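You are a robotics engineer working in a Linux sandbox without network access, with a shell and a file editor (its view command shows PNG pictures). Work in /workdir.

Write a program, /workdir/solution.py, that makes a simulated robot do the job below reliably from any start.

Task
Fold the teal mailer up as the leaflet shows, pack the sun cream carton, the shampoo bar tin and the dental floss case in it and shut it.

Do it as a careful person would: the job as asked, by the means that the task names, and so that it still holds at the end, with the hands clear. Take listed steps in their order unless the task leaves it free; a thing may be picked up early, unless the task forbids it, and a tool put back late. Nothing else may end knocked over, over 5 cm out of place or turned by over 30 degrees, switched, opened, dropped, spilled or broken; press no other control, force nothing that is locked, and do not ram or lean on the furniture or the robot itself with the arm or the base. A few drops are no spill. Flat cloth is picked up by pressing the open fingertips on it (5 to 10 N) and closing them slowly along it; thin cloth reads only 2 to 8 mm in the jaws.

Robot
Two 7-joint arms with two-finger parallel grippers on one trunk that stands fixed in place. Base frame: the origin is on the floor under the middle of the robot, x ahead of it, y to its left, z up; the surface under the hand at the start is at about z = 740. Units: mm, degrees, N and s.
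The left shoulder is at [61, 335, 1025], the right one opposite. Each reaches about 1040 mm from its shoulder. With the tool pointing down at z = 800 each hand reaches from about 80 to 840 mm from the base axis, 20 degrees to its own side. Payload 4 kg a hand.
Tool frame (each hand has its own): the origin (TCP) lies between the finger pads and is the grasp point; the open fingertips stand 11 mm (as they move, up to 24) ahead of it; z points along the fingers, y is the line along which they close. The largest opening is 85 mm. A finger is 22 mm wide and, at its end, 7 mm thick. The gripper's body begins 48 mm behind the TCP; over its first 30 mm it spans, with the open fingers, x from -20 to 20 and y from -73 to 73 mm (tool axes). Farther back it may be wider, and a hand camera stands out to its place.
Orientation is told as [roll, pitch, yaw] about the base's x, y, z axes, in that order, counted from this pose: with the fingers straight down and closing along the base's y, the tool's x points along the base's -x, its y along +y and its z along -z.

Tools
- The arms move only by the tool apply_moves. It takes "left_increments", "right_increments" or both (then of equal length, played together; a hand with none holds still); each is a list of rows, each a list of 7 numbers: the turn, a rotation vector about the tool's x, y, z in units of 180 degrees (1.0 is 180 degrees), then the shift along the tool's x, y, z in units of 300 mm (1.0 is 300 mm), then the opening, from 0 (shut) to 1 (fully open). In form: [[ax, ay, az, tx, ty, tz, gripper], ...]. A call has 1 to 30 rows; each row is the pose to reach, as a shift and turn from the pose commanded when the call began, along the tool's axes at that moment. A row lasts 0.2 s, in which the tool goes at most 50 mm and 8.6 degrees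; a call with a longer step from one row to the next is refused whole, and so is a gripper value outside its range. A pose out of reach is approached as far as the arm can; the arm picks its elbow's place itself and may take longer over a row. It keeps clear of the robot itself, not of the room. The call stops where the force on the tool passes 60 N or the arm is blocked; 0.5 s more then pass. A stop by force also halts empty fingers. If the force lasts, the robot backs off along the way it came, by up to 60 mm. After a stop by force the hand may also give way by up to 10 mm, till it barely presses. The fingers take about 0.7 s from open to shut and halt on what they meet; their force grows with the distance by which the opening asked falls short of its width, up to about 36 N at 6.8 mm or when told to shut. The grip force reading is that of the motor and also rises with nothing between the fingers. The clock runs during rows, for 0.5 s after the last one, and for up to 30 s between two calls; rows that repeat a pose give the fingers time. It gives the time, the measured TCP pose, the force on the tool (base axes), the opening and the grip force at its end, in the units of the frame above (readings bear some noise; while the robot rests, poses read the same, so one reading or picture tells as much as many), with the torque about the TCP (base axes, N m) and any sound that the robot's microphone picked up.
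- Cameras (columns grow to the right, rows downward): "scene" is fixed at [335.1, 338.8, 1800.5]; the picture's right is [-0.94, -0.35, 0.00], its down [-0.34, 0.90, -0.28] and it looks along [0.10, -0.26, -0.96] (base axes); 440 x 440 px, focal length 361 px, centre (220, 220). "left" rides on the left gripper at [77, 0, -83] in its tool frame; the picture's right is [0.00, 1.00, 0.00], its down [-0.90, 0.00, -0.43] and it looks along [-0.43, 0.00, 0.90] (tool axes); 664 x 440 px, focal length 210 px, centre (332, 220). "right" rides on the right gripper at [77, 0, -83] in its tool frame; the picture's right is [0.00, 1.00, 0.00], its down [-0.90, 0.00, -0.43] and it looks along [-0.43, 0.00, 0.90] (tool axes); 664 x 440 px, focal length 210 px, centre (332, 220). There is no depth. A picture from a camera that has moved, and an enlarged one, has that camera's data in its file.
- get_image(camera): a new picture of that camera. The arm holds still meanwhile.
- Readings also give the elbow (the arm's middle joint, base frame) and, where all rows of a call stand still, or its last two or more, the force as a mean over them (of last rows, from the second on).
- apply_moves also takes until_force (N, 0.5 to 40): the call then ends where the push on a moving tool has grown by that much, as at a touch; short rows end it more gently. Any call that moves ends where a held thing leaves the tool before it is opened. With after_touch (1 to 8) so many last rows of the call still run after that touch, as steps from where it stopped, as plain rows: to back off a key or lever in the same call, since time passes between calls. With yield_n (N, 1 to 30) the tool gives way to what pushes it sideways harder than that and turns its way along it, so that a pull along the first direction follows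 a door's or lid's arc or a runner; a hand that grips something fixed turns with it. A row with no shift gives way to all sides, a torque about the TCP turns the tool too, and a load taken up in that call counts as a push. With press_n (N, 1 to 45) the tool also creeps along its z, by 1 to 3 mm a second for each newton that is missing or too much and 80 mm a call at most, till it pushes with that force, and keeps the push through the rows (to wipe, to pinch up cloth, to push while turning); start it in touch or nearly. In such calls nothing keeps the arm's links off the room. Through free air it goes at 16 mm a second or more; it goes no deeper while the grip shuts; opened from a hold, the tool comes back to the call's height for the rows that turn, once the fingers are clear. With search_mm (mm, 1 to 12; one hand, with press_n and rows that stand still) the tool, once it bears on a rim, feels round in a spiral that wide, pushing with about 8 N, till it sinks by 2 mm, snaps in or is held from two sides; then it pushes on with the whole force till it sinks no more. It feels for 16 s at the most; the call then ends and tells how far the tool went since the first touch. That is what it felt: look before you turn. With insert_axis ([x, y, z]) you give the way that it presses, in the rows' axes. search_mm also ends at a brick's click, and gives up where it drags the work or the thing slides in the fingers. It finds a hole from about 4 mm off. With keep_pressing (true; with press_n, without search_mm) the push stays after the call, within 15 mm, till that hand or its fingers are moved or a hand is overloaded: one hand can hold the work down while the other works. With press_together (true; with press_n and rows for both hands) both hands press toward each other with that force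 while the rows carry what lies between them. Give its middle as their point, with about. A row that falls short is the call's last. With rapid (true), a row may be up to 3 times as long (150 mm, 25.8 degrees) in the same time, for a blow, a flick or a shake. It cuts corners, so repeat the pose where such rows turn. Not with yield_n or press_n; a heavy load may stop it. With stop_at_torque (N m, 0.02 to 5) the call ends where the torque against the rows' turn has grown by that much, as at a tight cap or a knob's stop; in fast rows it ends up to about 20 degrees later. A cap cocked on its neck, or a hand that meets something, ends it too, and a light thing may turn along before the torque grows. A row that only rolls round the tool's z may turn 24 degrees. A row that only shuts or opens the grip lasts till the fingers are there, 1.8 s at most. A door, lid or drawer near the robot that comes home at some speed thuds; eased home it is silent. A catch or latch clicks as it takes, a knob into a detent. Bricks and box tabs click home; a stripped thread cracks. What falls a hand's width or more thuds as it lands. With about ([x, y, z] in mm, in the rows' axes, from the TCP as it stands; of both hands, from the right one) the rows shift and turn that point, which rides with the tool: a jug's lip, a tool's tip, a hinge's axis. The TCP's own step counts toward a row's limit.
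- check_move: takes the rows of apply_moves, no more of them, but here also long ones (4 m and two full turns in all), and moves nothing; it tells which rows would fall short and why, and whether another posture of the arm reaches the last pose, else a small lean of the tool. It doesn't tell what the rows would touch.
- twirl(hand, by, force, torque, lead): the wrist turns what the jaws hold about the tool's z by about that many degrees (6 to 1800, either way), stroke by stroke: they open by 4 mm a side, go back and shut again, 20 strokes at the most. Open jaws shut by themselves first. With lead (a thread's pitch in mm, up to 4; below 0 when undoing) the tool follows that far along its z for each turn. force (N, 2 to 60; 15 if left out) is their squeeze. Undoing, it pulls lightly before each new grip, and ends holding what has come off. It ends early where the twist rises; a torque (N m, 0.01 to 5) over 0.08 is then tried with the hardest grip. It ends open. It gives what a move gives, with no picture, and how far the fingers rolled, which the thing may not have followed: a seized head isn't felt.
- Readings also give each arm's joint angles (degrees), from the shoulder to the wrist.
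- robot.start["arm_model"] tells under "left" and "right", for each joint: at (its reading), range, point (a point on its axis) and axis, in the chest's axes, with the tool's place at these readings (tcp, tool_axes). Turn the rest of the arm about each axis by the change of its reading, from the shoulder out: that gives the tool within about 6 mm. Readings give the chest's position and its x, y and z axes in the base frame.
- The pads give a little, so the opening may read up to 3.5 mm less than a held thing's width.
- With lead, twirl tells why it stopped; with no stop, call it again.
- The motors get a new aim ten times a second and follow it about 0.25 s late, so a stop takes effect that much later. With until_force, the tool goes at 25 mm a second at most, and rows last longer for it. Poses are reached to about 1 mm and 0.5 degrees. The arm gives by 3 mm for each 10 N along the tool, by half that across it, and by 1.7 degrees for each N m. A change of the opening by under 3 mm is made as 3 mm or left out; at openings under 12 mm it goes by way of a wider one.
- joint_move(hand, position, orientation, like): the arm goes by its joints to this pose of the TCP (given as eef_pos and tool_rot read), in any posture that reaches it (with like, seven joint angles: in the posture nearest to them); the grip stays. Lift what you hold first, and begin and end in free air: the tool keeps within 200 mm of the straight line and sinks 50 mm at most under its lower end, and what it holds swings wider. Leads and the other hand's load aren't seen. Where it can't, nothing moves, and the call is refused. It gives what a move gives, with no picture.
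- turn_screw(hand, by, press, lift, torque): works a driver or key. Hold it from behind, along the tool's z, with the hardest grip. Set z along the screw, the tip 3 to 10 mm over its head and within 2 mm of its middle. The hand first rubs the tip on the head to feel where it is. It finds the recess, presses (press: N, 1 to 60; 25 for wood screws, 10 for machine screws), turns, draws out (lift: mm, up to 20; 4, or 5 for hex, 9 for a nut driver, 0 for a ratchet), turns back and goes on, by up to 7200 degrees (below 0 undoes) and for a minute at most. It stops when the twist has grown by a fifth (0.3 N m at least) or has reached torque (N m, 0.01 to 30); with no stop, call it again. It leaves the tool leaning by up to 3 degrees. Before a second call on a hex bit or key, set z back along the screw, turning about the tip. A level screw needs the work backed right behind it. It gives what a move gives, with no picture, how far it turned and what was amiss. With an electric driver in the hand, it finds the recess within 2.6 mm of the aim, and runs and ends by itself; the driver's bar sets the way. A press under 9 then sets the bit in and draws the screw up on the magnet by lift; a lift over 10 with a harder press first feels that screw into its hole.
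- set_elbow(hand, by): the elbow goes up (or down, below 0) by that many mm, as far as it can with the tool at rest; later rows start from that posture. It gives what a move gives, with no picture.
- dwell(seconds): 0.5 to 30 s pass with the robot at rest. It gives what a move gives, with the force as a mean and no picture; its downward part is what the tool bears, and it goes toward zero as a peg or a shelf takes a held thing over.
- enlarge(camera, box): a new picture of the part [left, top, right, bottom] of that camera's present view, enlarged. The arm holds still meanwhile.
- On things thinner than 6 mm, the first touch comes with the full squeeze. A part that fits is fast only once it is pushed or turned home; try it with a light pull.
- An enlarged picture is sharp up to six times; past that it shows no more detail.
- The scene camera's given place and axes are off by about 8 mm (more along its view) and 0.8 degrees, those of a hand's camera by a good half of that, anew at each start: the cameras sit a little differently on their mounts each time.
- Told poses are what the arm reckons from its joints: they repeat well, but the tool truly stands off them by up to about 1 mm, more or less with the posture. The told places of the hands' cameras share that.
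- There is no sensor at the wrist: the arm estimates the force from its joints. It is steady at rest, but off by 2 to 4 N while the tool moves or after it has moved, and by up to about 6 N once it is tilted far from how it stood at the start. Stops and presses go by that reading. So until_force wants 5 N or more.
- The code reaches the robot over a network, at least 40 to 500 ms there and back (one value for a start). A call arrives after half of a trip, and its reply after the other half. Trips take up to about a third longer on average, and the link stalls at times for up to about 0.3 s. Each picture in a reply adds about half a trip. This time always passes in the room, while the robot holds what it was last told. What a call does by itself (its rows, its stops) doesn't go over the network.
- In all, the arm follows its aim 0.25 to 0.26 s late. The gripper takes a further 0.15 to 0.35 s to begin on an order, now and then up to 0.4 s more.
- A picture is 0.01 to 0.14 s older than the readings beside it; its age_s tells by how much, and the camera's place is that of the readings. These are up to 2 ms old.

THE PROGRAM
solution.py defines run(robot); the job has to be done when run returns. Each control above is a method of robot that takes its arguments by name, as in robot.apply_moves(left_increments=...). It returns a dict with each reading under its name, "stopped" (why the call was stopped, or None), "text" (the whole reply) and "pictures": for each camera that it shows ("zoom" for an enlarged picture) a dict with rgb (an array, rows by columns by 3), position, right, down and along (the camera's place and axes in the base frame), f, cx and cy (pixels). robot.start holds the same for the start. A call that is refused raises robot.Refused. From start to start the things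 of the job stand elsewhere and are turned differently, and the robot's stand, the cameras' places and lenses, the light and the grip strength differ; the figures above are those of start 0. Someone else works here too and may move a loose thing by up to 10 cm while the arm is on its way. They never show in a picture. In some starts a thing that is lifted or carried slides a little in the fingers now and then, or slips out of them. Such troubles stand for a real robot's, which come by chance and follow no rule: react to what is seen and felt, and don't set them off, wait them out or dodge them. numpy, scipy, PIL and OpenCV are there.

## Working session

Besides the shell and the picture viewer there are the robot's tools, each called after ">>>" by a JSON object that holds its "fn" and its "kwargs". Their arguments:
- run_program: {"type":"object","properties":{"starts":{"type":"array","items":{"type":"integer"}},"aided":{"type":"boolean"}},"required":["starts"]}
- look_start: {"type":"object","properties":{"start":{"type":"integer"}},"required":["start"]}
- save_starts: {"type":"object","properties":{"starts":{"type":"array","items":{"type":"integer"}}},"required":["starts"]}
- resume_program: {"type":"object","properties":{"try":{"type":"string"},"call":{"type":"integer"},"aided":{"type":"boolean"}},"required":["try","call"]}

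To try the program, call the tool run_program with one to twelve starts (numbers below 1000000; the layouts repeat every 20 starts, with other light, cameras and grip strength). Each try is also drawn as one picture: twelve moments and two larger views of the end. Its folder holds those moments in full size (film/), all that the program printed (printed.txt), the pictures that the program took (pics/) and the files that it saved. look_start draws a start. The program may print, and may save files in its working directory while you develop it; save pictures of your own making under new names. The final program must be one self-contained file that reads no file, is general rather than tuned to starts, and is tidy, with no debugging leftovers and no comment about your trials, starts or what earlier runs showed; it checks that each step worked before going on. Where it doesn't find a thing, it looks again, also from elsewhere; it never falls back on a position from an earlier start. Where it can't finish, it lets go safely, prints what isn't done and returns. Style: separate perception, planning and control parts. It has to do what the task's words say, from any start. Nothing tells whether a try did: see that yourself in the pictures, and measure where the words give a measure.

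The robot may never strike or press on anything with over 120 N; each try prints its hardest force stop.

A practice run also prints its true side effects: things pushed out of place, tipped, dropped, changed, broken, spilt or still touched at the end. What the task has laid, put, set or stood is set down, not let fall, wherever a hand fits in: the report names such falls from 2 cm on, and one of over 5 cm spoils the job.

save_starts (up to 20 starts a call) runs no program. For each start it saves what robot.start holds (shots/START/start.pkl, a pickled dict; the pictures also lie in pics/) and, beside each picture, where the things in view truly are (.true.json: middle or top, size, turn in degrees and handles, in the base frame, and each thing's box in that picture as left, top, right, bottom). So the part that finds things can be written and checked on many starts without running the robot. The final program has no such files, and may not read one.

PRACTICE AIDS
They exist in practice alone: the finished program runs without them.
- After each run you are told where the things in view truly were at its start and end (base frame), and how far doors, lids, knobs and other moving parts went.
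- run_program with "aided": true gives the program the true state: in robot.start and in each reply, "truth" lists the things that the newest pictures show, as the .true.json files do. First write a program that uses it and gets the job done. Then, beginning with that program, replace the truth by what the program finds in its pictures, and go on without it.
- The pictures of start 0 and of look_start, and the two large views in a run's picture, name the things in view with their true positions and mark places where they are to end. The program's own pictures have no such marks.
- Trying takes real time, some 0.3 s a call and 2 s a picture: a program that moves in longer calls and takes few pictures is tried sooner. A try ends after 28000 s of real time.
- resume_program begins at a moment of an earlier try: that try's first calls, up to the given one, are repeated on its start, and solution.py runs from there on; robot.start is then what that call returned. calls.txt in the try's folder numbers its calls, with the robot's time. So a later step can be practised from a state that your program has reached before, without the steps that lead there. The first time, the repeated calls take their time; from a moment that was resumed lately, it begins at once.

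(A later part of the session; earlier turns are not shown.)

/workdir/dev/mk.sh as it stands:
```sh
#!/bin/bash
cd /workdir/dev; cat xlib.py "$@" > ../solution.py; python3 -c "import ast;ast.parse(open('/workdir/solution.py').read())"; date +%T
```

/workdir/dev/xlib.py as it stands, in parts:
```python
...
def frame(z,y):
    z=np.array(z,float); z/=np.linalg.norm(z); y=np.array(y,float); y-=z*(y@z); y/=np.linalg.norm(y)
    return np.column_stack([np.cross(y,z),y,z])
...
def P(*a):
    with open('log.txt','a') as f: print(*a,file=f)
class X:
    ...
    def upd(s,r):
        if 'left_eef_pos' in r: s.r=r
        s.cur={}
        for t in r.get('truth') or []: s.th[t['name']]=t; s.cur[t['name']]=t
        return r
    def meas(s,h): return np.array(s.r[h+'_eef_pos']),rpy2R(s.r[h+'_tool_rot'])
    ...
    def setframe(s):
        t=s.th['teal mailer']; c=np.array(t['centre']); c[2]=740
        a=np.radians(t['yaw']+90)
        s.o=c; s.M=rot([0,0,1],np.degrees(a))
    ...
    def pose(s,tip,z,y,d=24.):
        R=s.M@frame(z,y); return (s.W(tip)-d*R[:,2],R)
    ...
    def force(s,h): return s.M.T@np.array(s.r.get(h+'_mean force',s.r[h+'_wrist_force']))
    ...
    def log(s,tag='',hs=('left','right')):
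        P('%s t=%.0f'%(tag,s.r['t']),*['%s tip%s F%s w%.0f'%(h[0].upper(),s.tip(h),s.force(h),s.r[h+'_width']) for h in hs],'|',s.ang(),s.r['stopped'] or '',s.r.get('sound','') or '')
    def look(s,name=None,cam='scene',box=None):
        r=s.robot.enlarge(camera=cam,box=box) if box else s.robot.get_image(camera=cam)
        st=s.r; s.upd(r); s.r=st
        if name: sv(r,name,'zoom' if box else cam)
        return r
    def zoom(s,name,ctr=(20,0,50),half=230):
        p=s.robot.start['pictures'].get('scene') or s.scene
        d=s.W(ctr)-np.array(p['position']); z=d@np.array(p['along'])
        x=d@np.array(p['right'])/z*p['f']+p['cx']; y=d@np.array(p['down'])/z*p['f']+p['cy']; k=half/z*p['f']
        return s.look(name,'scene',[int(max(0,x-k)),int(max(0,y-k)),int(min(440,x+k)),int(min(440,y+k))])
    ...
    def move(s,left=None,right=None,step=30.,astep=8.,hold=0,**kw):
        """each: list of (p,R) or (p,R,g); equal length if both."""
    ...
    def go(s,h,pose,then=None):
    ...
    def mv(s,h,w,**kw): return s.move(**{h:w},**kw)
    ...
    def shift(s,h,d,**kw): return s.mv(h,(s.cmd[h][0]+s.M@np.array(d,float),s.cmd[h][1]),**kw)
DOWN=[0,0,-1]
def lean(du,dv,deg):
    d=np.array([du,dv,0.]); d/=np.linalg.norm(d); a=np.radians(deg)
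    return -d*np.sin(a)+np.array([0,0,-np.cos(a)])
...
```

>>> {"fn": "run_program", "kwargs": {"starts": [1], "aided": true}}

```text
start 1: the program ran to its end; ended at 84 s after 39 calls; force stops 0; side effects: post box is still touched; picture: runs/008_start1/film.png
truly, at the start (base frame, mm): teal mailer middle [427.0, 112.0, 741.0], turned -105.0 degrees; sun cream carton middle [396.0, -327.0, 756.0], turned -70.0 degrees; teal mailer inside top [431.0, 111.0, 743.0], turned -105.0 degrees; shampoo bar tin middle [469.0, -292.0, 755.0], turned -81.0 degrees; dental floss case middle [556.0, -286.0, 754.0], turned -67.0 degrees; teal mailer back wall middle [527.0, 86.0, 741.0], turned to -0.0 degrees (shut 90.0, open 0.0); teal mailer right outer wall middle [390.0, -28.0, 741.0], turned to 0.0 degrees (shut 90.0, open 0.0); teal mailer front wall middle [328.0, 139.0, 741.0], turned to 0.0 degrees (shut 90.0, open 0.0); teal mailer right back ear middle [491.0, -45.0, 741.0], turned to 0.0 degrees (shut 90.0, open 0.0); teal mailer left outer wall middle [464.0, 252.0, 741.0], turned to 0.0 degrees (shut 90.0, open 0.0); teal mailer right wall top middle [379.0, -67.0, 741.0], turned to 0.0 degrees (shut 90.0, open 0.0); teal mailer left back ear middle [560.0, 216.0, 741.0], turned to 0.0 degrees (shut 90.0, open 0.0); toiletry board middle [477.0, -302.0, 745.0], turned -73.0 degrees; teal mailer lid middle [625.0, 59.0, 741.0], turned to 0.0 degrees (shut 90.0, open 0.0); teal mailer right front ear middle [294.0, 8.0, 741.0], turned to -0.0 degrees (shut 90.0, open 0.0); teal mailer left front ear middle [363.0, 269.0, 741.0], turned to -0.0 degrees (shut 90.0, open 0.0)
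truly, at the end (base frame, mm): teal mailer middle [429.0, 113.0, 741.0], turned -106.0 degrees; sun cream carton middle [396.0, -327.0, 756.0], turned -70.0 degrees; teal mailer inside top [433.0, 112.0, 743.0], turned -106.0 degrees; shampoo bar tin middle [469.0, -292.0, 755.0], turned -81.0 degrees; dental floss case middle [556.0, -286.0, 754.0], turned -67.0 degrees; teal mailer right outer wall middle [390.0, -27.0, 741.0], turned to 0.0 degrees (shut 90.0, open 0.0); teal mailer right back ear middle [490.0, -45.0, 742.0], turned to 0.0 degrees (shut 90.0, open 0.0); teal mailer back wall middle [529.0, 84.0, 741.0], turned to 0.0 degrees (shut 90.0, open 0.0); teal mailer front wall middle [331.0, 141.0, 742.0], turned to 1.2 degrees (shut 90.0, open 0.0); teal mailer left front ear middle [369.0, 270.0, 742.0], turned to 0.0 degrees (shut 90.0, open 0.0); teal mailer right wall top middle [379.0, -65.0, 742.0], turned to -0.0 degrees (shut 90.0, open 0.0); teal mailer right front ear middle [295.0, 11.0, 742.0], turned to -0.0 degrees (shut 90.0, open 0.0); teal mailer right inner wall middle [368.0, -103.0, 742.0], turned to -0.0 degrees (shut 90.0, open 0.0); teal mailer right lid wing middle [593.0, -63.0, 742.0], turned to 0.0 degrees (shut 90.0, open 0.0); teal mailer lid middle [626.0, 57.0, 742.0], turned to -0.0 degrees (shut 90.0, open 0.0); teal mailer left outer wall middle [469.0, 252.0, 742.0], turned to 0.0 degrees (shut 90.0, open 0.0)
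truly, parts that move: teal mailer back wall turns from 90 (shut) to 0 (open) degrees: -0 at the start, -0 to -0 on the way, 0 at the end; teal mailer right outer wall turns from 90 (shut) to 0 (open) degrees: 0 at the start, 0 to 0 on the way, 0 at the end; teal mailer front wall turns from 90 (shut) to 0 (open) degrees: 0 at the start, 0 to 1.3 on the way, 1.2 at the end; teal mailer right back ear turns from 90 (shut) to 0 (open) degrees: 0 at the start, 0 to 0 on the way, 0 at the end; teal mailer left outer wall turns from 90 (shut) to 0 (open) degrees: 0 at the start, 0 to 0 on the way, 0 at the end; teal mailer right wall top turns from 90 (shut) to 0 (open) degrees: 0 at the start, 0 to 0 on the way, -0 at the end; teal mailer left back ear turns from 90 (shut) to 0 (open) degrees: 0 at the start, 0 to 0 on the way, 0 at the end; teal mailer lid turns from 90 (shut) to 0 (open) degrees: 0 at the start, 0 to 0 on the way, -0 at the end
```

```bash
cd /workdir/runs; cat $(ls -d 0* | tail -1)/log.txt | cut -c1-220 | grep -v -e ^left_ -e ^right_ -e ^chest
```

```text
above t=10 L tip[-160.3   59.9   80.2] F[ 0.6 -0.   0.3] w0 R tip[ 29.7 -59.8  40. ] F[ 2.7 -0.3 -1.2] w0 |  | box [0. 0. 1.] yaw -105 tilt 0  
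touch t=13 L tip[-160.3   59.9   80.3] F[-0.1 -0.5  0.6] w0 R tip[ 29.9 -60.    7.3] F[ 0.1 -2.3  4.2] w0 |  | box [0. 0. 1.] yaw -105 tilt 0 stopped in row 2 (right hand): the force on the tool changed by as much as was
t: 12.6
right joints allow a turn about the tool's z of: [360.0, -90.0]
stopped in row 2 (right hand): the force on the tool changed by as much as was asked; the commanded pose now lies on the row's line, as far along as the tool got
press t=14 L tip[-160.4   59.8   80.3] F[-0.1 -0.5  0.7] w0 R tip[ 30.  -60.3   6.7] F[-0.9 -3.2  8.1] w0 |  | box [0. 0. 1.] yaw -105 tilt 0  
down t=17 L tip[-160.    59.8    0.2] F[ 0.5 -0.   0.8] w0 R tip[ 30.  -60.3   6.7] F[-0.8 -3.1  8.3] w0 |  | box [0. 0. 1.] yaw -105 tilt 0  
in -158 t=19 L tip[-157.7   59.3    0.6] F[-0.3 -1.   0.5] w0 R tip[ 30.  -60.2   6.7] F[-0.8 -3.1  8.3] w0 |  | box [0. 0. 1.] yaw -105 tilt 0  
in -157 t=20 L tip[-157.1   59.9    0.7] F[ 0.1 -0.2  0.2] w0 R tip[ 30.  -60.2   6.7] F[-0.8 -3.   8.3] w0 |  | box [0. 0. 1.] yaw -105 tilt 0  
in -156 t=21 L tip[-156.    59.4    0.8] F[-0.1  0.   0.5] w0 R tip[ 30.  -60.2   6.7] F[-0.7 -3.   8.3] w0 |  | box [0. 0. 1.] yaw -105 tilt 0  
in -155 t=23 L tip[-155.    60.     0.8] F[-0.4 -0.3  0.1] w0 R tip[ 30.  -60.2   6.7] F[-0.8 -3.   8.3] w0 |  | box [0. 0. 1.] yaw -105 tilt 0  
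in -154 t=24 L tip[-153.5   59.6    0.8] F[-1.1  0.5  0. ] w0 R tip[ 30.  -60.2   6.7] F[-0.8 -2.9  8.3] w0 |  | box [0. 0. 1.] yaw -105 tilt 0  
in -153 t=25 L tip[-153.    60.1    1. ] F[-0.7  0.1  0.3] w0 R tip[ 30.  -60.1   6.7] F[-0.8 -2.9  8.3] w0 |  | box [0. 0. 1.] yaw -105 tilt 0  
in -152 t=27 L tip[-151.7   59.8    0.8] F[-0.7  0.6 -0.1] w0 R tip[ 30.  -60.1   6.7] F[-0.8 -2.9  8.3] w0 |  | box [0. 0. 1.] yaw -105 tilt 0  
in -151 t=28 L tip[-150.4   59.4    1.1] F[-0.6  0.5 -0.2] w0 R tip[ 30.1 -60.    6.7] F[-0.7 -2.9  8.3] w0 |  | box [0. 0. 1.] yaw -105 tilt 0  
in -150 t=29 L tip[-150.5   59.4    1.1] F[-0.5  0.5 -0.3] w0 R tip[ 30.1 -60.    6.7] F[-0.8 -2.8  8.3] w0 |  | box [0. 0. 1.] yaw -105 tilt 0  
in -149 t=31 L tip[-149.1   60.     0.3] F[-1.8  0.5  0.9] w0 R tip[ 30.4 -60.    6.7] F[-0.5 -2.7  8.3] w0 |  | box [1.  0.3 1. ] yaw -105 tilt 0  
in -148 t=32 L tip[-148.4   59.7    0.4] F[-2.3  0.7  1.4] w0 R tip[ 30.6 -59.7   6.7] F[-0.1 -2.5  8. ] w0 |  | box [1.  0.3 1. ] yaw -105 tilt 0  
in -147 t=33 L tip[-147.7   59.6    0.5] F[-2.2  1.2  1.6] w0 R tip[ 30.9 -59.6   6.7] F[ 0.2 -2.4  8. ] w0 |  | box [1.9 0.5 1. ] yaw -106 tilt 0  
arc 5 t=35 L tip[-146.2   59.9    6.4] F[-0.7  0.1  0.6] w0 R tip[ 31.  -59.5   6.7] F[ 0.3 -2.2  7.8] w0 | F=1 | box [1.7 1.5 1. ] yaw -106 tilt 0  
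arc 10 t=36 L tip[-145.5   59.5   13. ] F[-1.  -0.2  0. ] w0 R tip[ 31.  -59.5   6.7] F[ 0.4 -2.2  7.7] w0 | F=1 | box [1.7 1.5 1. ] yaw -106 tilt 0  
arc 20 t=37 L tip[-142.1   59.6   23.8] F[-1.2  1.   0.3] w0 R tip[ 31.  -59.5   6.7] F[ 0.3 -2.1  7.7] w0 | F=1 | box [1.7 1.5 1. ] yaw -106 tilt 0  
arc 30 t=38 L tip[-137.7   59.6   34.7] F[-0.4  0.3  0.8] w0 R tip[ 31.  -59.5   6.7] F[ 0.3 -2.2  7.7] w0 | F=1 | box [1.7 1.5 1. ] yaw -106 tilt 0  
arc 45 t=40 L tip[-127.1   59.8   49.9] F[-0.9  0.3 -0.3] w0 R tip[ 31.  -59.5   6.7] F[ 0.3 -2.1  7.7] w0 | F=1 | box [1.7 1.5 1. ] yaw -106 tilt 0  
arc 60 t=41 L tip[-112.4   59.9   60.8] F[-0.6  0.4  0.9] w0 R tip[ 30.9 -59.5   6.7] F[ 0.3 -2.1  7.7] w0 | F=1 | box [1.7 1.5 1. ] yaw -106 tilt 0  
push -100 t=43 L tip[-99.9  60.   49.9] F[-0.8 -0.   1. ] w0 R tip[ 31.  -59.5   6.7] F[ 0.1 -2.2  7.8] w0 | F=1 | box [1.7 1.5 1. ] yaw -106 tilt 0  
  rel t=45 L tip[-149.9   60.    49.6] F[-0.5  0.6  0.2] w0 R tip[ 31.  -59.4   6.7] F[ 0.1 -2.3  8.1] w0 | F=1 | box [1.7 1.5 1. ] yaw -106 tilt 0  
push -85 t=47 L tip[-85.1  59.7  49.7] F[-0.7 -0.   0.3] w0 R tip[ 31.  -59.4   6.7] F[ 0.  -2.3  8. ] w0 | F=1 | box [1.7 1.5 1. ] yaw -106 tilt 0  
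  rel t=49 L tip[-150.2   60.    49.8] F[-0.2 -0.4  0.5] w0 R tip[ 31.  -59.4   6.7] F[ 0.1 -2.3  8.1] w0 | F=1 | box [1.7 1.5 1. ] yaw -106 tilt 0  
push -70 t=51 L tip[-69.9  59.9  49.4] F[-0.6  0.3  0.6] w0 R tip[ 30.9 -59.4   6.7] F[-0.  -2.2  7.9] w0 | F=1 | box [1.7 1.5 1. ] yaw -106 tilt 0  
  rel t=53 L tip[-149.7   60.    49.6] F[-0.7 -0.   0.5] w0 R tip[ 30.9 -59.4   6.7] F[ 0.1 -2.2  8. ] w0 | F=1 | box [1.7 1.5 1. ] yaw -106 tilt 0  
push -55 t=55 L tip[-55.   59.8  49.3] F[0.2 0.  0.3] w0 R tip[ 30.9 -59.4   6.7] F[-0.  -2.2  7.9] w0 | F=1 | box [1.7 1.5 1. ] yaw -106 tilt 0  
  rel t=58 L tip[-149.9   59.8   49.9] F[-1.1 -0.4 -0.1] w0 R tip[ 30.9 -59.4   6.7] F[ 0.2 -2.2  8. ] w0 | F=1 | box [1.7 1.5 1. ] yaw -106 tilt 0  
push 0 t=60 L tip[ 0.5 59.8 49.9] F[-0.3  0.4  0. ] w0 R tip[ 30.9 -59.3   6.7] F[-0.1 -2.   7.8] w0 | F=1 | box [1.7 1.5 1. ] yaw -106 tilt 0  
  rel t=63 L tip[-149.4   60.    50.1] F[0.1 0.7 0.5] w0 R tip[ 30.9 -59.3   6.7] F[ 0.1 -2.1  8. ] w0 | F=1 | box [1.7 1.5 1. ] yaw -106 tilt 0  
 t=63 L tip[-149.4   60.    50.1] F[0.1 0.7 0.5] w0 R tip[ 30.9 -59.3   6.7] F[ 0.1 -2.1  8. ] w0 | F=1 | box [1.7 1.5 1. ] yaw -106 tilt 0  
20s t=84 L tip[-149.4   60.    50.2] F[0.4 0.8 0.3] w0 R tip[ 30.8 -59.2   6.7] F[ 0.1 -2.   7.9] w0 | F=1 | box [1.7 1.5 1. ] yaw -106 tilt 0  
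```

```bash
cd /workdir/dev; cat > e3.py <<'EOF'
def run(robot):
    x=X(robot); x.setframe()
    x.move(left=x.cmd['left']+(0,),hold=3)
    x.go('left',x.pose([-160,20,80],DOWN,[0,1,0]))
    zz=lean(1,0,20)
    x.go('right',x.pose([50,0,30],zz,[0,1,0],11))
    r=x.mv('right',x.pose([50,0,-5],zz,[0,1,0],11),until_force=10); x.log('touch')
    x.shift('right',[0,0,-7],hold=3); x.log('press')
    x.mv('left',x.pose([-160,20,10],DOWN,[0,1,0]))
    x.mv('left',x.pose([-155,20,0.5],DOWN,[0,1,0]),hold=3); x.log('down')
    x.zoom('a')
    for d in range(-151,-144,1):
        x.mv('left',x.pose([d,20,0.5],DOWN,[0,1,0]),hold=2); x.log('in %d'%d)
        if abs(x.force('left')[0])>6: break
    L=-(d+11)-66.5
    for a in (2,5,10,20,30,45,60):
        x.mv('left',x.pose([-66.5-L*np.cos(np.radians(a))-11,20,0.5+L*np.sin(np.radians(a))],DOWN,[0,1,0]),hold=2); x.log('arc %d'%a)
    x.zoom('b')
    for u in (-100,-85,-70,-55,-40):
        x.mv('left',x.pose([u,20,50],DOWN,[0,1,0]),hold=2); x.log('push %d'%u,['left'])
        x.mv('left',x.pose([-150,20,50],DOWN,[0,1,0]),hold=5); x.log('  rel',['left'])
    x.zoom('c'); x.log()
    x.upd(robot.dwell(seconds=20)); x.log('20s')
EOF
cat > lg.sh <<'EOF'
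#!/bin/bash
cd /workdir/runs; d=$(ls -d [0-9]* | sort -n | tail -1); echo $d; cat $d/log.txt | cut -c1-${1:-230}; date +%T
EOF
chmod +x lg.sh; ./mk.sh e3.py
```

```text
05:09:06
```

>>> {"fn": "run_program", "kwargs": {"starts": [1], "aided": true}}

```text
start 1: the program ran to its end; ended at 75 s after 33 calls; force stops 0; side effects: post box is still touched; picture: runs/009_start1/film.png
truly, at the start (base frame, mm): teal mailer middle [427.0, 112.0, 741.0], turned -105.0 degrees; sun cream carton middle [396.0, -327.0, 756.0], turned -70.0 degrees; teal mailer inside top [431.0, 111.0, 743.0], turned -105.0 degrees; shampoo bar tin middle [469.0, -292.0, 755.0], turned -81.0 degrees; dental floss case middle [556.0, -286.0, 754.0], turned -67.0 degrees; teal mailer back wall middle [527.0, 86.0, 741.0], turned to -0.0 degrees (shut 90.0, open 0.0); teal mailer right outer wall middle [390.0, -28.0, 741.0], turned to 0.0 degrees (shut 90.0, open 0.0); teal mailer front wall middle [328.0, 139.0, 741.0], turned to 0.0 degrees (shut 90.0, open 0.0); teal mailer right back ear middle [491.0, -45.0, 741.0], turned to 0.0 degrees (shut 90.0, open 0.0); teal mailer left outer wall middle [464.0, 252.0, 741.0], turned to 0.0 degrees (shut 90.0, open 0.0); teal mailer right wall top middle [379.0, -67.0, 741.0], turned to 0.0 degrees (shut 90.0, open 0.0); teal mailer left back ear middle [560.0, 216.0, 741.0], turned to 0.0 degrees (shut 90.0, open 0.0); toiletry board middle [477.0, -302.0, 745.0], turned -73.0 degrees; teal mailer lid middle [625.0, 59.0, 741.0], turned to 0.0 degrees (shut 90.0, open 0.0); teal mailer right front ear middle [294.0, 8.0, 741.0], turned to -0.0 degrees (shut 90.0, open 0.0); teal mailer left front ear middle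 [363.0, 269.0, 741.0], turned to -0.0 degrees (shut 90.0, open 0.0)
truly, at the end (base frame, mm): teal mailer middle [428.0, 112.0, 741.0], turned -105.0 degrees; sun cream carton middle [396.0, -327.0, 756.0], turned -70.0 degrees; teal mailer inside top [432.0, 111.0, 743.0], turned -105.0 degrees; shampoo bar tin middle [469.0, -292.0, 755.0], turned -81.0 degrees; dental floss case middle [556.0, -286.0, 754.0], turned -67.0 degrees; teal mailer back wall middle [528.0, 85.0, 741.0], turned to 0.0 degrees (shut 90.0, open 0.0); teal mailer front wall middle [329.0, 139.0, 742.0], turned to 0.8 degrees (shut 90.0, open 0.0); teal mailer left back ear middle [562.0, 216.0, 742.0], turned to 0.0 degrees (shut 90.0, open 0.0); teal mailer right back ear middle [491.0, -45.0, 742.0], turned to 0.0 degrees (shut 90.0, open 0.0); teal mailer left front ear middle [365.0, 269.0, 742.0], turned to -0.0 degrees (shut 90.0, open 0.0); teal mailer lid middle [625.0, 59.0, 741.0], turned to -0.0 degrees (shut 90.0, open 0.0); teal mailer left outer wall middle [466.0, 252.0, 742.0], turned to 0.0 degrees (shut 90.0, open 0.0); teal mailer right outer wall middle [390.0, -27.0, 742.0], turned to 0.0 degrees (shut 90.0, open 0.0); teal mailer right front ear middle [294.0, 9.0, 742.0], turned to -0.0 degrees (shut 90.0, open 0.0); teal mailer left wall top middle [477.0, 291.0, 742.0], turned to -0.0 degrees (shut 90.0, open 0.0); teal mailer right wall top middle [380.0, -66.0, 742.0], turned to -0.0 degrees (shut 90.0, open 0.0)
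truly, parts that move: teal mailer back wall turns from 90 (shut) to 0 (open) degrees: -0 at the start, -0 to 2.3 on the way, 0 at the end; teal mailer right outer wall turns from 90 (shut) to 0 (open) degrees: 0 at the start, 0 to 0.1 on the way, 0 at the end; teal mailer front wall turns from 90 (shut) to 0 (open) degrees: 0 at the start, 0 to 2.1 on the way, 0.8 at the end; teal mailer right back ear turns from 90 (shut) to 0 (open) degrees: 0 at the start, 0 to 0 on the way, 0 at the end; teal mailer left outer wall turns from 90 (shut) to 0 (open) degrees: 0 at the start, 0 to 0.1 on the way, 0 at the end; teal mailer right wall top turns from 90 (shut) to 0 (open) degrees: 0 at the start, 0 to 0 on the way, -0 at the end; teal mailer left back ear turns from 90 (shut) to 0 (open) degrees: 0 at the start, 0 to 0 on the way, 0 at the end; teal mailer lid turns from 90 (shut) to 0 (open) degrees: 0 at the start, 0 to 0 on the way, -0 at the end
```

```bash
/workdir/dev/lg.sh
```

```text
009_start1
touch t=12 L tip[-160.    19.8   80.3] F[-0.5 -0.5  0. ] w0 R tip[45.9  0.4 -5.9] F[ 1.  -2.   1.9] w85 |  | box [0. 0. 1.] yaw -105 tilt 0 stopped in row 2 (right hand): the force on the tool changed by as much as was asked; the 
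press t=14 L tip[-160.1   19.8   80.4] F[-0.4 -0.6  0.1] w0 R tip[45.8  1.  -6.4] F[-0.4 -4.7 12.9] w86 |  | box [0. 0. 1.] yaw -105 tilt 0  
down t=16 L tip[-155.2   20.2    0.5] F[-0.9  0.4  1.4] w0 R tip[45.8  1.  -6.4] F[-0.1 -4.1 12.9] w86 |  | box [0. 0. 1.] yaw -105 tilt 0  
in -151 t=18 L tip[-150.8   19.8    0.9] F[-0.1 -0.6  0.6] w0 R tip[45.9  1.1 -6.4] F[-0.2 -4.  12.9] w86 |  | box [0. 0. 1.] yaw -105 tilt 0  
in -150 t=19 L tip[-150.    19.5    1. ] F[-1.3 -0.5  0.2] w0 R tip[45.9  1.1 -6.4] F[-0.1 -3.9 12.8] w86 |  | box [0. 0. 1.] yaw -105 tilt 0  
in -149 t=21 L tip[-149.7   19.8    0. ] F[-3.5 -0.4  0.8] w0 R tip[45.9  1.2 -6.4] F[ 0.  -3.8 12.8] w86 |  | box [0. 0. 2.] yaw -105 tilt 0  
in -148 t=22 L tip[-149.8   20.6    0.3] F[-5.1 -0.6  1.5] w0 R tip[46.3  1.1 -6.4] F[ 1.1 -1.9 12. ] w86 |  | box [0. 0. 1.] yaw -105 tilt 0  
in -147 t=23 L tip[-149.8   20.6    0.3] F[-6.  -0.2  2. ] w0 R tip[46.4  1.1 -6.4] F[ 1.2 -1.9 11.9] w86 |  | box [1.  0.3 1. ] yaw -105 tilt 0  
arc 2 t=25 L tip[-149.1   21.     2.2] F[-5.   0.5 -0.6] w0 R tip[46.9  0.9 -6.4] F[ 1.4 -1.8 11.9] w86 | F=1 | box [1.  0.3 2. ] yaw -105 tilt 0  
arc 5 t=26 L tip[-149.    20.5    6. ] F[-4.7  0.3 -0.5] w0 R tip[46.9  0.9 -6.3] F[ 1.5 -1.8 12. ] w86 | B=1 F=1 | box [1.  0.3 3. ] yaw -105 tilt 1  
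arc 10 t=27 L tip[-148.7   20.8   11.6] F[-5.1  0.1  0.1] w0 R tip[47.1  0.9 -6.2] F[ 1.7 -1.8 12.1] w86 | B=2 F=2 | box [1.  0.3 4. ] yaw -105 tilt 2  
arc 20 t=29 L tip[-142.7   19.5   24.3] F[-1.3 -0.3  0.5] w0 R tip[47.   0.9 -6.4] F[ 1.5 -2.  11.8] w86 | F=1 | box [1.  0.3 1. ] yaw -105 tilt 0  
arc 30 t=30 L tip[-137.4   20.    34.9] F[0.1 0.4 0.7] w0 R tip[47.   0.8 -6.4] F[ 1.5 -2.  11.8] w86 | F=1 | box [1.  0.3 1. ] yaw -105 tilt 0  
arc 45 t=31 L tip[-126.8   19.8   49.9] F[-1.2 -0.1  0.7] w0 R tip[47.   0.8 -6.4] F[ 1.5 -2.  11.7] w86 | F=1 | box [1.  0.3 1. ] yaw -105 tilt 0  
arc 60 t=33 L tip[-112.3   19.6   61. ] F[-0.6  0.3  0.3] w0 R tip[47.   0.8 -6.4] F[ 1.5 -2.  11.8] w86 | F=1 | box [1.  0.3 1. ] yaw -105 tilt 0  
push -100 t=34 L tip[-100.5   20.4   50.1] F[-0.3  0.1  0.7] w0 | F=1 | box [1.  0.3 1. ] yaw -105 tilt 0  
  rel t=36 L tip[-149.8   20.3   50.1] F[-0.3 -0.2 -0.1] w0 | F=1 | box [1.  0.3 1. ] yaw -105 tilt 0  
push -85 t=38 L tip[-85.5  20.3  49.9] F[-0.9  0.2  0.8] w0 | F=1 | box [1.  0.3 1. ] yaw -105 tilt 0  
  rel t=40 L tip[-149.6   20.1   50. ] F[-0.8  0.7 -1. ] w0 | F=1 | box [1.  0.3 1. ] yaw -105 tilt 0  
push -70 t=42 L tip[-70.   19.9  49.8] F[-0.6  0.1  0.1] w0 | F=1 | box [1.  0.3 1. ] yaw -105 tilt 0  
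  rel t=44 L tip[-150.6   20.2   50. ] F[0.2 0.2 0.1] w0 | F=1 | box [1.  0.3 1. ] yaw -105 tilt 0  
push -55 t=46 L tip[-54.7  20.   50. ] F[-0.2 -0.1  0.1] w0 | F=1 | box [1.  0.3 1. ] yaw -105 tilt 0  
  rel t=49 L tip[-149.8   20.1   50. ] F[ 0.1 -0.4  0.6] w0 | F=1 | box [1.  0.3 1. ] yaw -105 tilt 0  
push -40 t=51 L tip[-40.   20.2  49.9] F[-0.5  0.1  0.2] w0 | F=1 | box [1.  0.3 1. ] yaw -105 tilt 0  
  rel t=53 L tip[-150.1   19.9   49.7] F[-0.7  0.4  1.1] w0 | F=1 | box [1.  0.3 1. ] yaw -105 tilt 0  
 t=53 L tip[-150.1   19.9   49.7] F[-0.7  0.4  1.1] w0 R tip[47.   0.9 -6.4] F[ 1.6 -2.  11.7] w86 | F=1 | box [1.  0.3 1. ] yaw -105 tilt 0  
20s t=74 L tip[-150.1   19.9   49.7] F[-0.5  0.7  1.2] w0 R tip[47.   0.9 -6.4] F[ 1.6 -2.  11.6] w86 | F=1 | box [1.  0.3 1. ] yaw -105 tilt 0  
05:10:07
```

```bash
cd /workdir/dev; cat > e3.py <<'EOF'
def run(robot):
    x=X(robot); x.setframe()
    x.move(left=x.cmd['left']+(0,),right=x.cmd['right']+(0,),hold=3)
    x.go('left',x.pose([-160,20,80],lean(-1,0,10),[0,1,0]))
    zz=lean(1,-.5,35)
    x.go('right',x.pose([-35,20,30],zz,[0,1,0]))
    r=x.mv('right',x.pose([-35,20,-5],zz,[0,1,0]),until_force=10); x.log('touch')
    x.shift('right',[0,0,-9],hold=3); x.log('press')
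    x.mv('left',x.pose([-160,20,10],DOWN,[0,1,0]))
    x.mv('left',x.pose([-155,20,-0.5],DOWN,[0,1,0]),hold=3); x.log('down')
    x.look('a','right')
    for d in range(-151,-144,1):
        x.mv('left',x.pose([d,20,-0.5],DOWN,[0,1,0]),hold=2); x.log('in %d'%d)
        if abs(x.force('left')[0])>6: break
    L=-(d+11)-66.5
    for a in (2,5,10,20,30,45,60):
        x.mv('left',x.pose([-66.5-L*np.cos(np.radians(a))-11,20,-0.5+L*np.sin(np.radians(a))],DOWN,[0,1,0]),hold=2); x.log('arc %d'%a)
    x.look('b','right')
    for u in (-100,-85,-75):
        x.mv('left',x.pose([u,20,50],DOWN,[0,1,0]),hold=2); x.log('push %d'%u,['left'])
        x.mv('left',x.pose([-150,20,50],DOWN,[0,1,0]),hold=5); x.log('  rel',['left'])
    x.zoom('c'); x.log()
    x.upd(robot.dwell(seconds=20)); x.log('20s')
EOF
./mk.sh e3.py
```

```text
05:10:27
```

>>> {"fn": "run_program", "kwargs": {"starts": [1], "aided": true}}

```text
start 1: the program crashed; ended at 3 s after 1 calls; force stops 0; side effects: none; picture: runs/010_start1/film.png
truly, at the start (base frame, mm): teal mailer middle [427.0, 112.0, 741.0], turned -105.0 degrees; sun cream carton middle [396.0, -327.0, 756.0], turned -70.0 degrees; teal mailer inside top [431.0, 111.0, 743.0], turned -105.0 degrees; shampoo bar tin middle [469.0, -292.0, 755.0], turned -81.0 degrees; dental floss case middle [556.0, -286.0, 754.0], turned -67.0 degrees; teal mailer back wall middle [527.0, 86.0, 741.0], turned to -0.0 degrees (shut 90.0, open 0.0); teal mailer right outer wall middle [390.0, -28.0, 741.0], turned to 0.0 degrees (shut 90.0, open 0.0); teal mailer front wall middle [328.0, 139.0, 741.0], turned to 0.0 degrees (shut 90.0, open 0.0); teal mailer right back ear middle [491.0, -45.0, 741.0], turned to 0.0 degrees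 (shut 90.0, open 0.0); teal mailer left outer wall middle [464.0, 252.0, 741.0], turned to 0.0 degrees (shut 90.0, open 0.0); teal mailer right wall top middle [379.0, -67.0, 741.0], turned to 0.0 degrees (shut 90.0, open 0.0); teal mailer left back ear middle [560.0, 216.0, 741.0], turned to 0.0 degrees (shut 90.0, open 0.0); toiletry board middle [477.0, -302.0, 745.0], turned -73.0 degrees; teal mailer lid middle [625.0, 59.0, 741.0], turned to 0.0 degrees (shut 90.0, open 0.0); teal mailer right front ear middle [294.0, 8.0, 741.0], turned to -0.0 degrees (shut 90.0, open 0.0); teal mailer left front ear middle [363.0, 269.0, 741.0], turned to -0.0 degrees (shut 90.0, open 0.0)
truly, at the end (base frame, mm): teal mailer middle [427.0, 112.0, 741.0], turned -105.0 degrees; sun cream carton middle [396.0, -327.0, 756.0], turned -70.0 degrees; teal mailer inside top [431.0, 111.0, 743.0], turned -105.0 degrees; shampoo bar tin middle [469.0, -292.0, 755.0], turned -81.0 degrees; dental floss case middle [556.0, -286.0, 754.0], turned -67.0 degrees; teal mailer back wall middle [527.0, 86.0, 741.0], turned to -0.0 degrees (shut 90.0, open 0.0); teal mailer right outer wall middle [390.0, -28.0, 741.0], turned to 0.0 degrees (shut 90.0, open 0.0); teal mailer front wall middle [328.0, 139.0, 741.0], turned to 0.0 degrees (shut 90.0, open 0.0); teal mailer right back ear middle [491.0, -45.0, 741.0], turned to 0.0 degrees (shut 90.0, open 0.0); teal mailer left outer wall middle [464.0, 252.0, 741.0], turned to 0.0 degrees (shut 90.0, open 0.0); teal mailer right wall top middle [379.0, -67.0, 741.0], turned to 0.0 degrees (shut 90.0, open 0.0); teal mailer left back ear middle [560.0, 216.0, 741.0], turned to 0.0 degrees (shut 90.0, open 0.0); toiletry board middle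 [477.0, -302.0, 745.0], turned -73.0 degrees; teal mailer lid middle [625.0, 59.0, 741.0], turned to 0.0 degrees (shut 90.0, open 0.0); teal mailer right front ear middle [294.0, 8.0, 741.0], turned to -0.0 degrees (shut 90.0, open 0.0); teal mailer left front ear middle [363.0, 269.0, 741.0], turned to -0.0 degrees (shut 90.0, open 0.0)
truly, parts that move: teal mailer back wall turns from 90 (shut) to 0 (open) degrees: -0 at the start, -0 to -0 on the way, -0 at the end; teal mailer right outer wall turns from 90 (shut) to 0 (open) degrees: 0 at the start, 0 to 0 on the way, 0 at the end; teal mailer front wall turns from 90 (shut) to 0 (open) degrees: 0 at the start, 0 to 0 on the way, 0 at the end; teal mailer right back ear turns from 90 (shut) to 0 (open) degrees: 0 at the start, 0 to 0 on the way, 0 at the end; teal mailer left outer wall turns from 90 (shut) to 0 (open) degrees: 0 at the start, 0 to 0 on the way, 0 at the end; teal mailer right wall top turns from 90 (shut) to 0 (open) degrees: 0 at the start, 0 to 0 on the way, 0 at the end; teal mailer left back ear turns from 90 (shut) to 0 (open) degrees: 0 at the start, 0 to 0 on the way, 0 at the end; teal mailer lid turns from 90 (shut) to 0 (open) degrees: 0 at the start, 0 to 0 on the way, 0 at the end
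Traceback (most recent call last):
  File "solution.py", line 151, in run
    x.go('left',x.pose([-160,20,80],lean(-1,0,10),[0,1,0]))
    ~~~~^^^^^^^^^^^^^^^^^^^^^^^^^^^^^^^^^^^^^^^^^^^^^^^^^^^
  File "solution.py", line 108, in go
    s.jm(h,pose,best[1])
                ~~~~^^^
TypeError: 'NoneType' object is not subscriptable
```

```bash
/workdir/dev/lg.sh; cd /workdir/runs; python3 -c "
from PIL import Image
W=Image.new('RGB',(1104,440)); W.paste(Image.open('009_start1/a.png'),(0,0)); W.paste(Image.open('010_start1/b.png'),(440,0)); W.save('/tmp/g.png')"
```

```text
010_start1
05:10:44cat: 010_start1/log.txt: No such file or directory
Traceback (most recent call last):
  File "<string>", line 3, in <module>
    W=Image.new('RGB',(1104,440)); W.paste(Image.open('009_start1/a.png'),(0,0)); W.paste(Image.open('010_start1/b.png'),(440,0)); W.save('/tmp/g.png')
                                                                                          ~~~~~~~~~~^^^^^^^^^^^^^^^^^^^^
FileNotFoundError: [Errno 2] No such file or directory: '010_start1/b.png'
```

View /tmp/g.png

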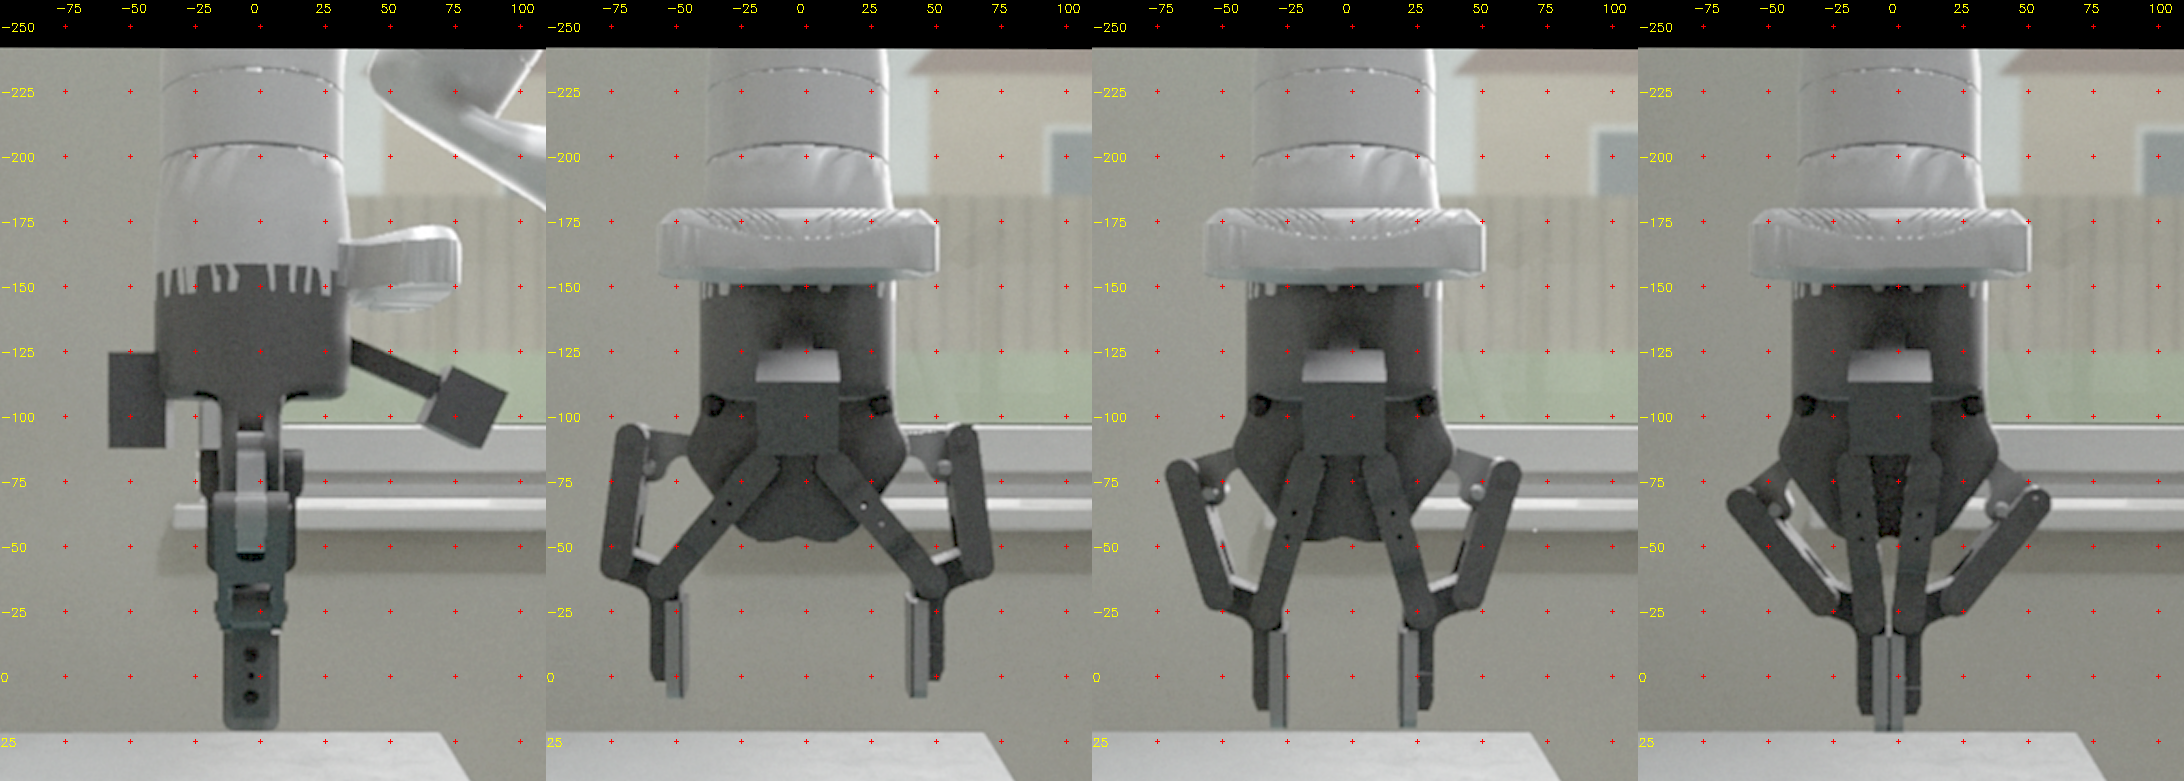

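```bash
cd /workdir/dev; sed -i 's/lean(-1,0,10)/DOWN/' e3.py; ./mk.sh e3.py
```

```text
05:10:52
```

>>> {"fn": "run_program", "kwargs": {"starts": [1], "aided": true}}

```text
start 1: the program ran to its end; ended at 67 s after 30 calls; force stops 0; side effects: post box is still touched; picture: runs/011_start1/film.png
truly, at the start (base frame, mm): teal mailer middle [427.0, 112.0, 741.0], turned -105.0 degrees; sun cream carton middle [396.0, -327.0, 756.0], turned -70.0 degrees; teal mailer inside top [431.0, 111.0, 743.0], turned -105.0 degrees; shampoo bar tin middle [469.0, -292.0, 755.0], turned -81.0 degrees; dental floss case middle [556.0, -286.0, 754.0], turned -67.0 degrees; teal mailer back wall middle [527.0, 86.0, 741.0], turned to -0.0 degrees (shut 90.0, open 0.0); teal mailer right outer wall middle [390.0, -28.0, 741.0], turned to 0.0 degrees (shut 90.0, open 0.0); teal mailer front wall middle [328.0, 139.0, 741.0], turned to 0.0 degrees (shut 90.0, open 0.0); teal mailer right back ear middle [491.0, -45.0, 741.0], turned to 0.0 degrees (shut 90.0, open 0.0); teal mailer left outer wall middle [464.0, 252.0, 741.0], turned to 0.0 degrees (shut 90.0, open 0.0); teal mailer right wall top middle [379.0, -67.0, 741.0], turned to 0.0 degrees (shut 90.0, open 0.0); teal mailer left back ear middle [560.0, 216.0, 741.0], turned to 0.0 degrees (shut 90.0, open 0.0); toiletry board middle [477.0, -302.0, 745.0], turned -73.0 degrees; teal mailer lid middle [625.0, 59.0, 741.0], turned to 0.0 degrees (shut 90.0, open 0.0); teal mailer right front ear middle [294.0, 8.0, 741.0], turned to -0.0 degrees (shut 90.0, open 0.0); teal mailer left front ear middle [363.0, 269.0, 741.0], turned to -0.0 degrees (shut 90.0, open 0.0)
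truly, at the end (base frame, mm): teal mailer middle [429.0, 113.0, 741.0], turned -105.0 degrees; sun cream carton middle [396.0, -327.0, 756.0], turned -70.0 degrees; teal mailer inside top [433.0, 112.0, 743.0], turned -105.0 degrees; shampoo bar tin middle [469.0, -292.0, 755.0], turned -81.0 degrees; dental floss case middle [556.0, -286.0, 754.0], turned -67.0 degrees; teal mailer front wall middle [330.0, 140.0, 742.0], turned to 1.1 degrees (shut 90.0, open 0.0); teal mailer back wall middle [529.0, 86.0, 741.0], turned to -0.0 degrees (shut 90.0, open 0.0); teal mailer left outer wall middle [467.0, 253.0, 742.0], turned to 0.0 degrees (shut 90.0, open 0.0); teal mailer left front ear middle [366.0, 270.0, 742.0], turned to 0.0 degrees (shut 90.0, open 0.0); teal mailer right outer wall middle [391.0, -27.0, 741.0], turned to 0.0 degrees (shut 90.0, open 0.0); teal mailer right front ear middle [296.0, 9.0, 742.0], turned to 0.0 degrees (shut 90.0, open 0.0); teal mailer left wall top middle [477.0, 291.0, 742.0], turned to -0.0 degrees (shut 90.0, open 0.0); teal mailer left back ear middle [562.0, 217.0, 741.0], turned to 0.0 degrees (shut 90.0, open 0.0); teal mailer right back ear middle [492.0, -44.0, 742.0], turned to 0.0 degrees (shut 90.0, open 0.0); teal mailer right wall top middle [381.0, -66.0, 742.0], turned to -0.0 degrees (shut 90.0, open 0.0); teal mailer left inner wall middle [487.0, 329.0, 742.0], turned to -0.0 degrees (shut 90.0, open 0.0)
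truly, parts that move: teal mailer back wall turns from 90 (shut) to 0 (open) degrees: -0 at the start, -0 to -0 on the way, -0 at the end; teal mailer right outer wall turns from 90 (shut) to 0 (open) degrees: 0 at the start, 0 to 0 on the way, 0 at the end; teal mailer front wall turns from 90 (shut) to 0 (open) degrees: 0 at the start, 0 to 1.2 on the way, 1.1 at the end; teal mailer right back ear turns from 90 (shut) to 0 (open) degrees: 0 at the start, 0 to 0 on the way, 0 at the end; teal mailer left outer wall turns from 90 (shut) to 0 (open) degrees: 0 at the start, 0 to 0.1 on the way, 0 at the end; teal mailer right wall top turns from 90 (shut) to 0 (open) degrees: 0 at the start, 0 to 0 on the way, -0 at the end; teal mailer left back ear turns from 90 (shut) to 0 (open) degrees: 0 at the start, 0 to 0 on the way, 0 at the end; teal mailer lid turns from 90 (shut) to 0 (open) degrees: 0 at the start, 0 to 0 on the way, 0 at the end
```

```bash
/workdir/dev/lg.sh
```

```text
011_start1
touch t=12 L tip[-160.2   20.1   80.3] F[-0.1  0.4  0.5] w0 R tip[-34.   19.4   8.9] F[ 0.  -1.3  3.1] w0 |  | box [0. 0. 1.] yaw -105 tilt 0 stopped in row 2 (right hand): the force on the tool changed by as much as was asked; th
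press t=13 L tip[-160.4   20.    80.4] F[-0.1  0.4  0.5] w0 R tip[-34.   19.4   8.1] F[-1.7 -7.1 16.8] w0 |  | box [0. 0. 1.] yaw -105 tilt 0  
down t=16 L tip[-154.7   20.    -0.1] F[-0.4 -0.7  0.3] w0 R tip[-34.   19.5   8.1] F[-1.6 -7.  17.1] w0 |  | box [0. 0. 1.] yaw -105 tilt 0  
in -151 t=18 L tip[-151.4   19.7   -0.2] F[-0.6 -0.1  0.8] w0 R tip[-34.   19.5   8.1] F[-1.6 -6.9 17.1] w0 |  | box [0. 0. 1.] yaw -105 tilt 0  
in -150 t=19 L tip[-150.    19.4    0.1] F[-0.7 -0.6  0.5] w0 R tip[-34.   19.6   8.1] F[-1.6 -6.8 17. ] w0 |  | box [0. 0. 1.] yaw -105 tilt 0  
in -149 t=20 L tip[-150.    19.7    0.1] F[-2.4 -1.   0.6] w0 R tip[-34.   19.6   8.1] F[-1.5 -6.7 17. ] w0 |  | box [0. 0. 1.] yaw -105 tilt 0  
in -148 t=22 L tip[-149.7   20.    -0.1] F[-4.9 -0.9  0.9] w0 R tip[-33.7  19.9   8.1] F[-1.4 -6.2 16.9] w0 |  | box [0. 0. 1.] yaw -105 tilt 0  
in -147 t=23 L tip[-149.6   20.    -0.1] F[-5.6  0.2  0.9] w0 R tip[-33.7  19.9   8.1] F[-1.3 -6.  16.9] w0 |  | box [0. 0. 1.] yaw -105 tilt 0  
in -146 t=24 L tip[-149.    20.6    0. ] F[-6.1  0.2  0.9] w0 R tip[-33.1  20.4   8.1] F[-0.5 -5.4 16.4] w0 |  | box [0.7 1.2 1. ] yaw -105 tilt 0  
arc 2 t=26 L tip[-149.1   20.7    1.5] F[-5.   0.4 -0.1] w0 R tip[-33.1  20.4   8.1] F[-0.6 -5.4 16.3] w0 | F=1 | box [0.7 1.2 1. ] yaw -105 tilt 0  
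arc 5 t=27 L tip[-144.8   19.9    6. ] F[-3.8 -0.   0.1] w0 R tip[-32.4  21.    8.3] F[-0.1 -4.5 16. ] w0 | F=1 | box [1.7 1.5 1. ] yaw -105 tilt 0  
arc 10 t=28 L tip[-144.5   19.6   11.6] F[-0.5 -0.4  0.1] w0 R tip[-32.4  21.    8.3] F[-0.1 -4.5 15.9] w0 | F=1 | box [1.7 1.5 1. ] yaw -105 tilt 0  
arc 20 t=30 L tip[-142.2   20.    23.3] F[-0.3  0.3  0.5] w0 R tip[-32.4  21.    8.3] F[-0.2 -4.5 15.9] w0 | F=1 | box [1.7 1.5 1. ] yaw -105 tilt 0  
arc 30 t=31 L tip[-136.5   19.6   33.9] F[-1.   0.6  0.2] w0 R tip[-32.3  21.    8.3] F[-0.2 -4.5 15.9] w0 | F=1 | box [1.7 1.5 1. ] yaw -105 tilt 0  
arc 45 t=32 L tip[-125.7   19.2   48.5] F[-0.6  0.2  0.5] w0 R tip[-32.3  21.    8.3] F[-0.2 -4.5 15.9] w0 | F=1 | box [1.7 1.5 1. ] yaw -105 tilt 0  
arc 60 t=34 L tip[-111.5   19.8   59.2] F[0.1 0.1 1.4] w0 R tip[-32.3  21.    8.3] F[-0.1 -4.4 15.9] w0 | F=1 | box [1.7 1.5 1. ] yaw -105 tilt 0  
push -100 t=35 L tip[-99.9  20.3  49.7] F[-0.4  0.4  0.2] w0 | F=1 | box [1.7 1.5 1. ] yaw -105 tilt 0  
  rel t=38 L tip[-149.7   19.8   50.1] F[-0.3 -0.   0.8] w0 | F=1 | box [1.7 1.5 1. ] yaw -105 tilt 0  
push -85 t=39 L tip[-84.9  20.2  50.4] F[-0.6  0.9 -0.1] w0 | F=1 | box [1.7 1.5 1. ] yaw -105 tilt 0  
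  rel t=42 L tip[-149.3   20.1   50.2] F[-0.9  0.1  0.7] w0 | F=1 | box [1.7 1.5 1. ] yaw -105 tilt 0  
push -75 t=43 L tip[-74.9  19.8  50.1] F[0.1 0.3 0.4] w0 | F=1 | box [1.7 1.5 1. ] yaw -105 tilt 0  
  rel t=46 L tip[-149.3   19.6   49.9] F[0.  0.  0.8] w0 | F=1 | box [1.7 1.5 1. ] yaw -105 tilt 0  
 t=46 L tip[-149.3   19.6   49.9] F[0.  0.  0.8] w0 R tip[-32.4  21.2   8.3] F[-0.2 -4.2 15.8] w0 | F=1 | box [1.7 1.5 1. ] yaw -105 tilt 0  
20s t=67 L tip[-149.3   19.6   50. ] F[ 0.4 -0.1  1.1] w0 R tip[-32.4  21.4   8.3] F[-0.2 -4.1 15.7] w0 | F=1 | box [1.7 1.5 1. ] yaw -105 tilt 0  
05:11:51
```

```bash
cd /workdir/dev; cat > e3.py <<'EOF'
def run(robot):
    x=X(robot); x.setframe()
    x.move(left=x.cmd['left']+(0.4,),right=x.cmd['right']+(0,),hold=3)
    P(x.r['left_width'])
    zl=lean(-1,0,7); hw=x.r['left_width']/2
    def lp(u,w,zl=zl,v=40):
        R=frame(zl,[-1,0,0]); return x.pose(np.array([u,v,w])-hw*R[:,1],zl,[-1,0,0],22.5)
    def lt(): 
        p,R=x.meas('left'); return x.L(p+22.5*R[:,2]+hw*R[:,1])
    x.go('left',lp(-150,40))
    zz=lean(1,-.3,30)
    x.go('right',x.pose([-20,40,30],zz,[0,1,0]))
    r=x.mv('right',x.pose([-20,40,-5],zz,[0,1,0]),until_force=10); x.log('touch')
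    x.shift('right',[0,0,-14],hold=3); x.log('press')
    x.mv('left',lp(-150,10))
    x.mv('left',lp(-150,-5),until_force=5); x.log('touch %s'%lt()); w0=lt()[2]+.3
    x.mv('left',lp(-145,w0),hold=3); x.log('down %s'%lt())
    for d in range(-141,-130,1):
        x.mv('left',lp(d,w0),hold=2); x.log('in %d %s'%(d,lt()))
        if abs(x.force('left')[0])>8: break
    x.look('a','left')
    L=-d-66.5
    for a in (1,2,3,5,10,20,30,45,60):
        x.mv('left',lp(-66.5-L*np.cos(np.radians(a)),w0+L*np.sin(np.radians(a))),hold=2); x.log('arc %d %s'%(a,lt()))
    x.look('b','right')
    for u in (-100,-85,-70):
        x.mv('left',lp(u,55),hold=2); x.log('push %d'%u,['left'])
        x.mv('left',lp(-125,55),hold=5); x.log('  rel',['left'])
    x.zoom('c'); x.log()
    x.upd(robot.dwell(seconds=20)); x.log('20s')
EOF
./mk.sh e3.py
```

```text
05:12:17
```

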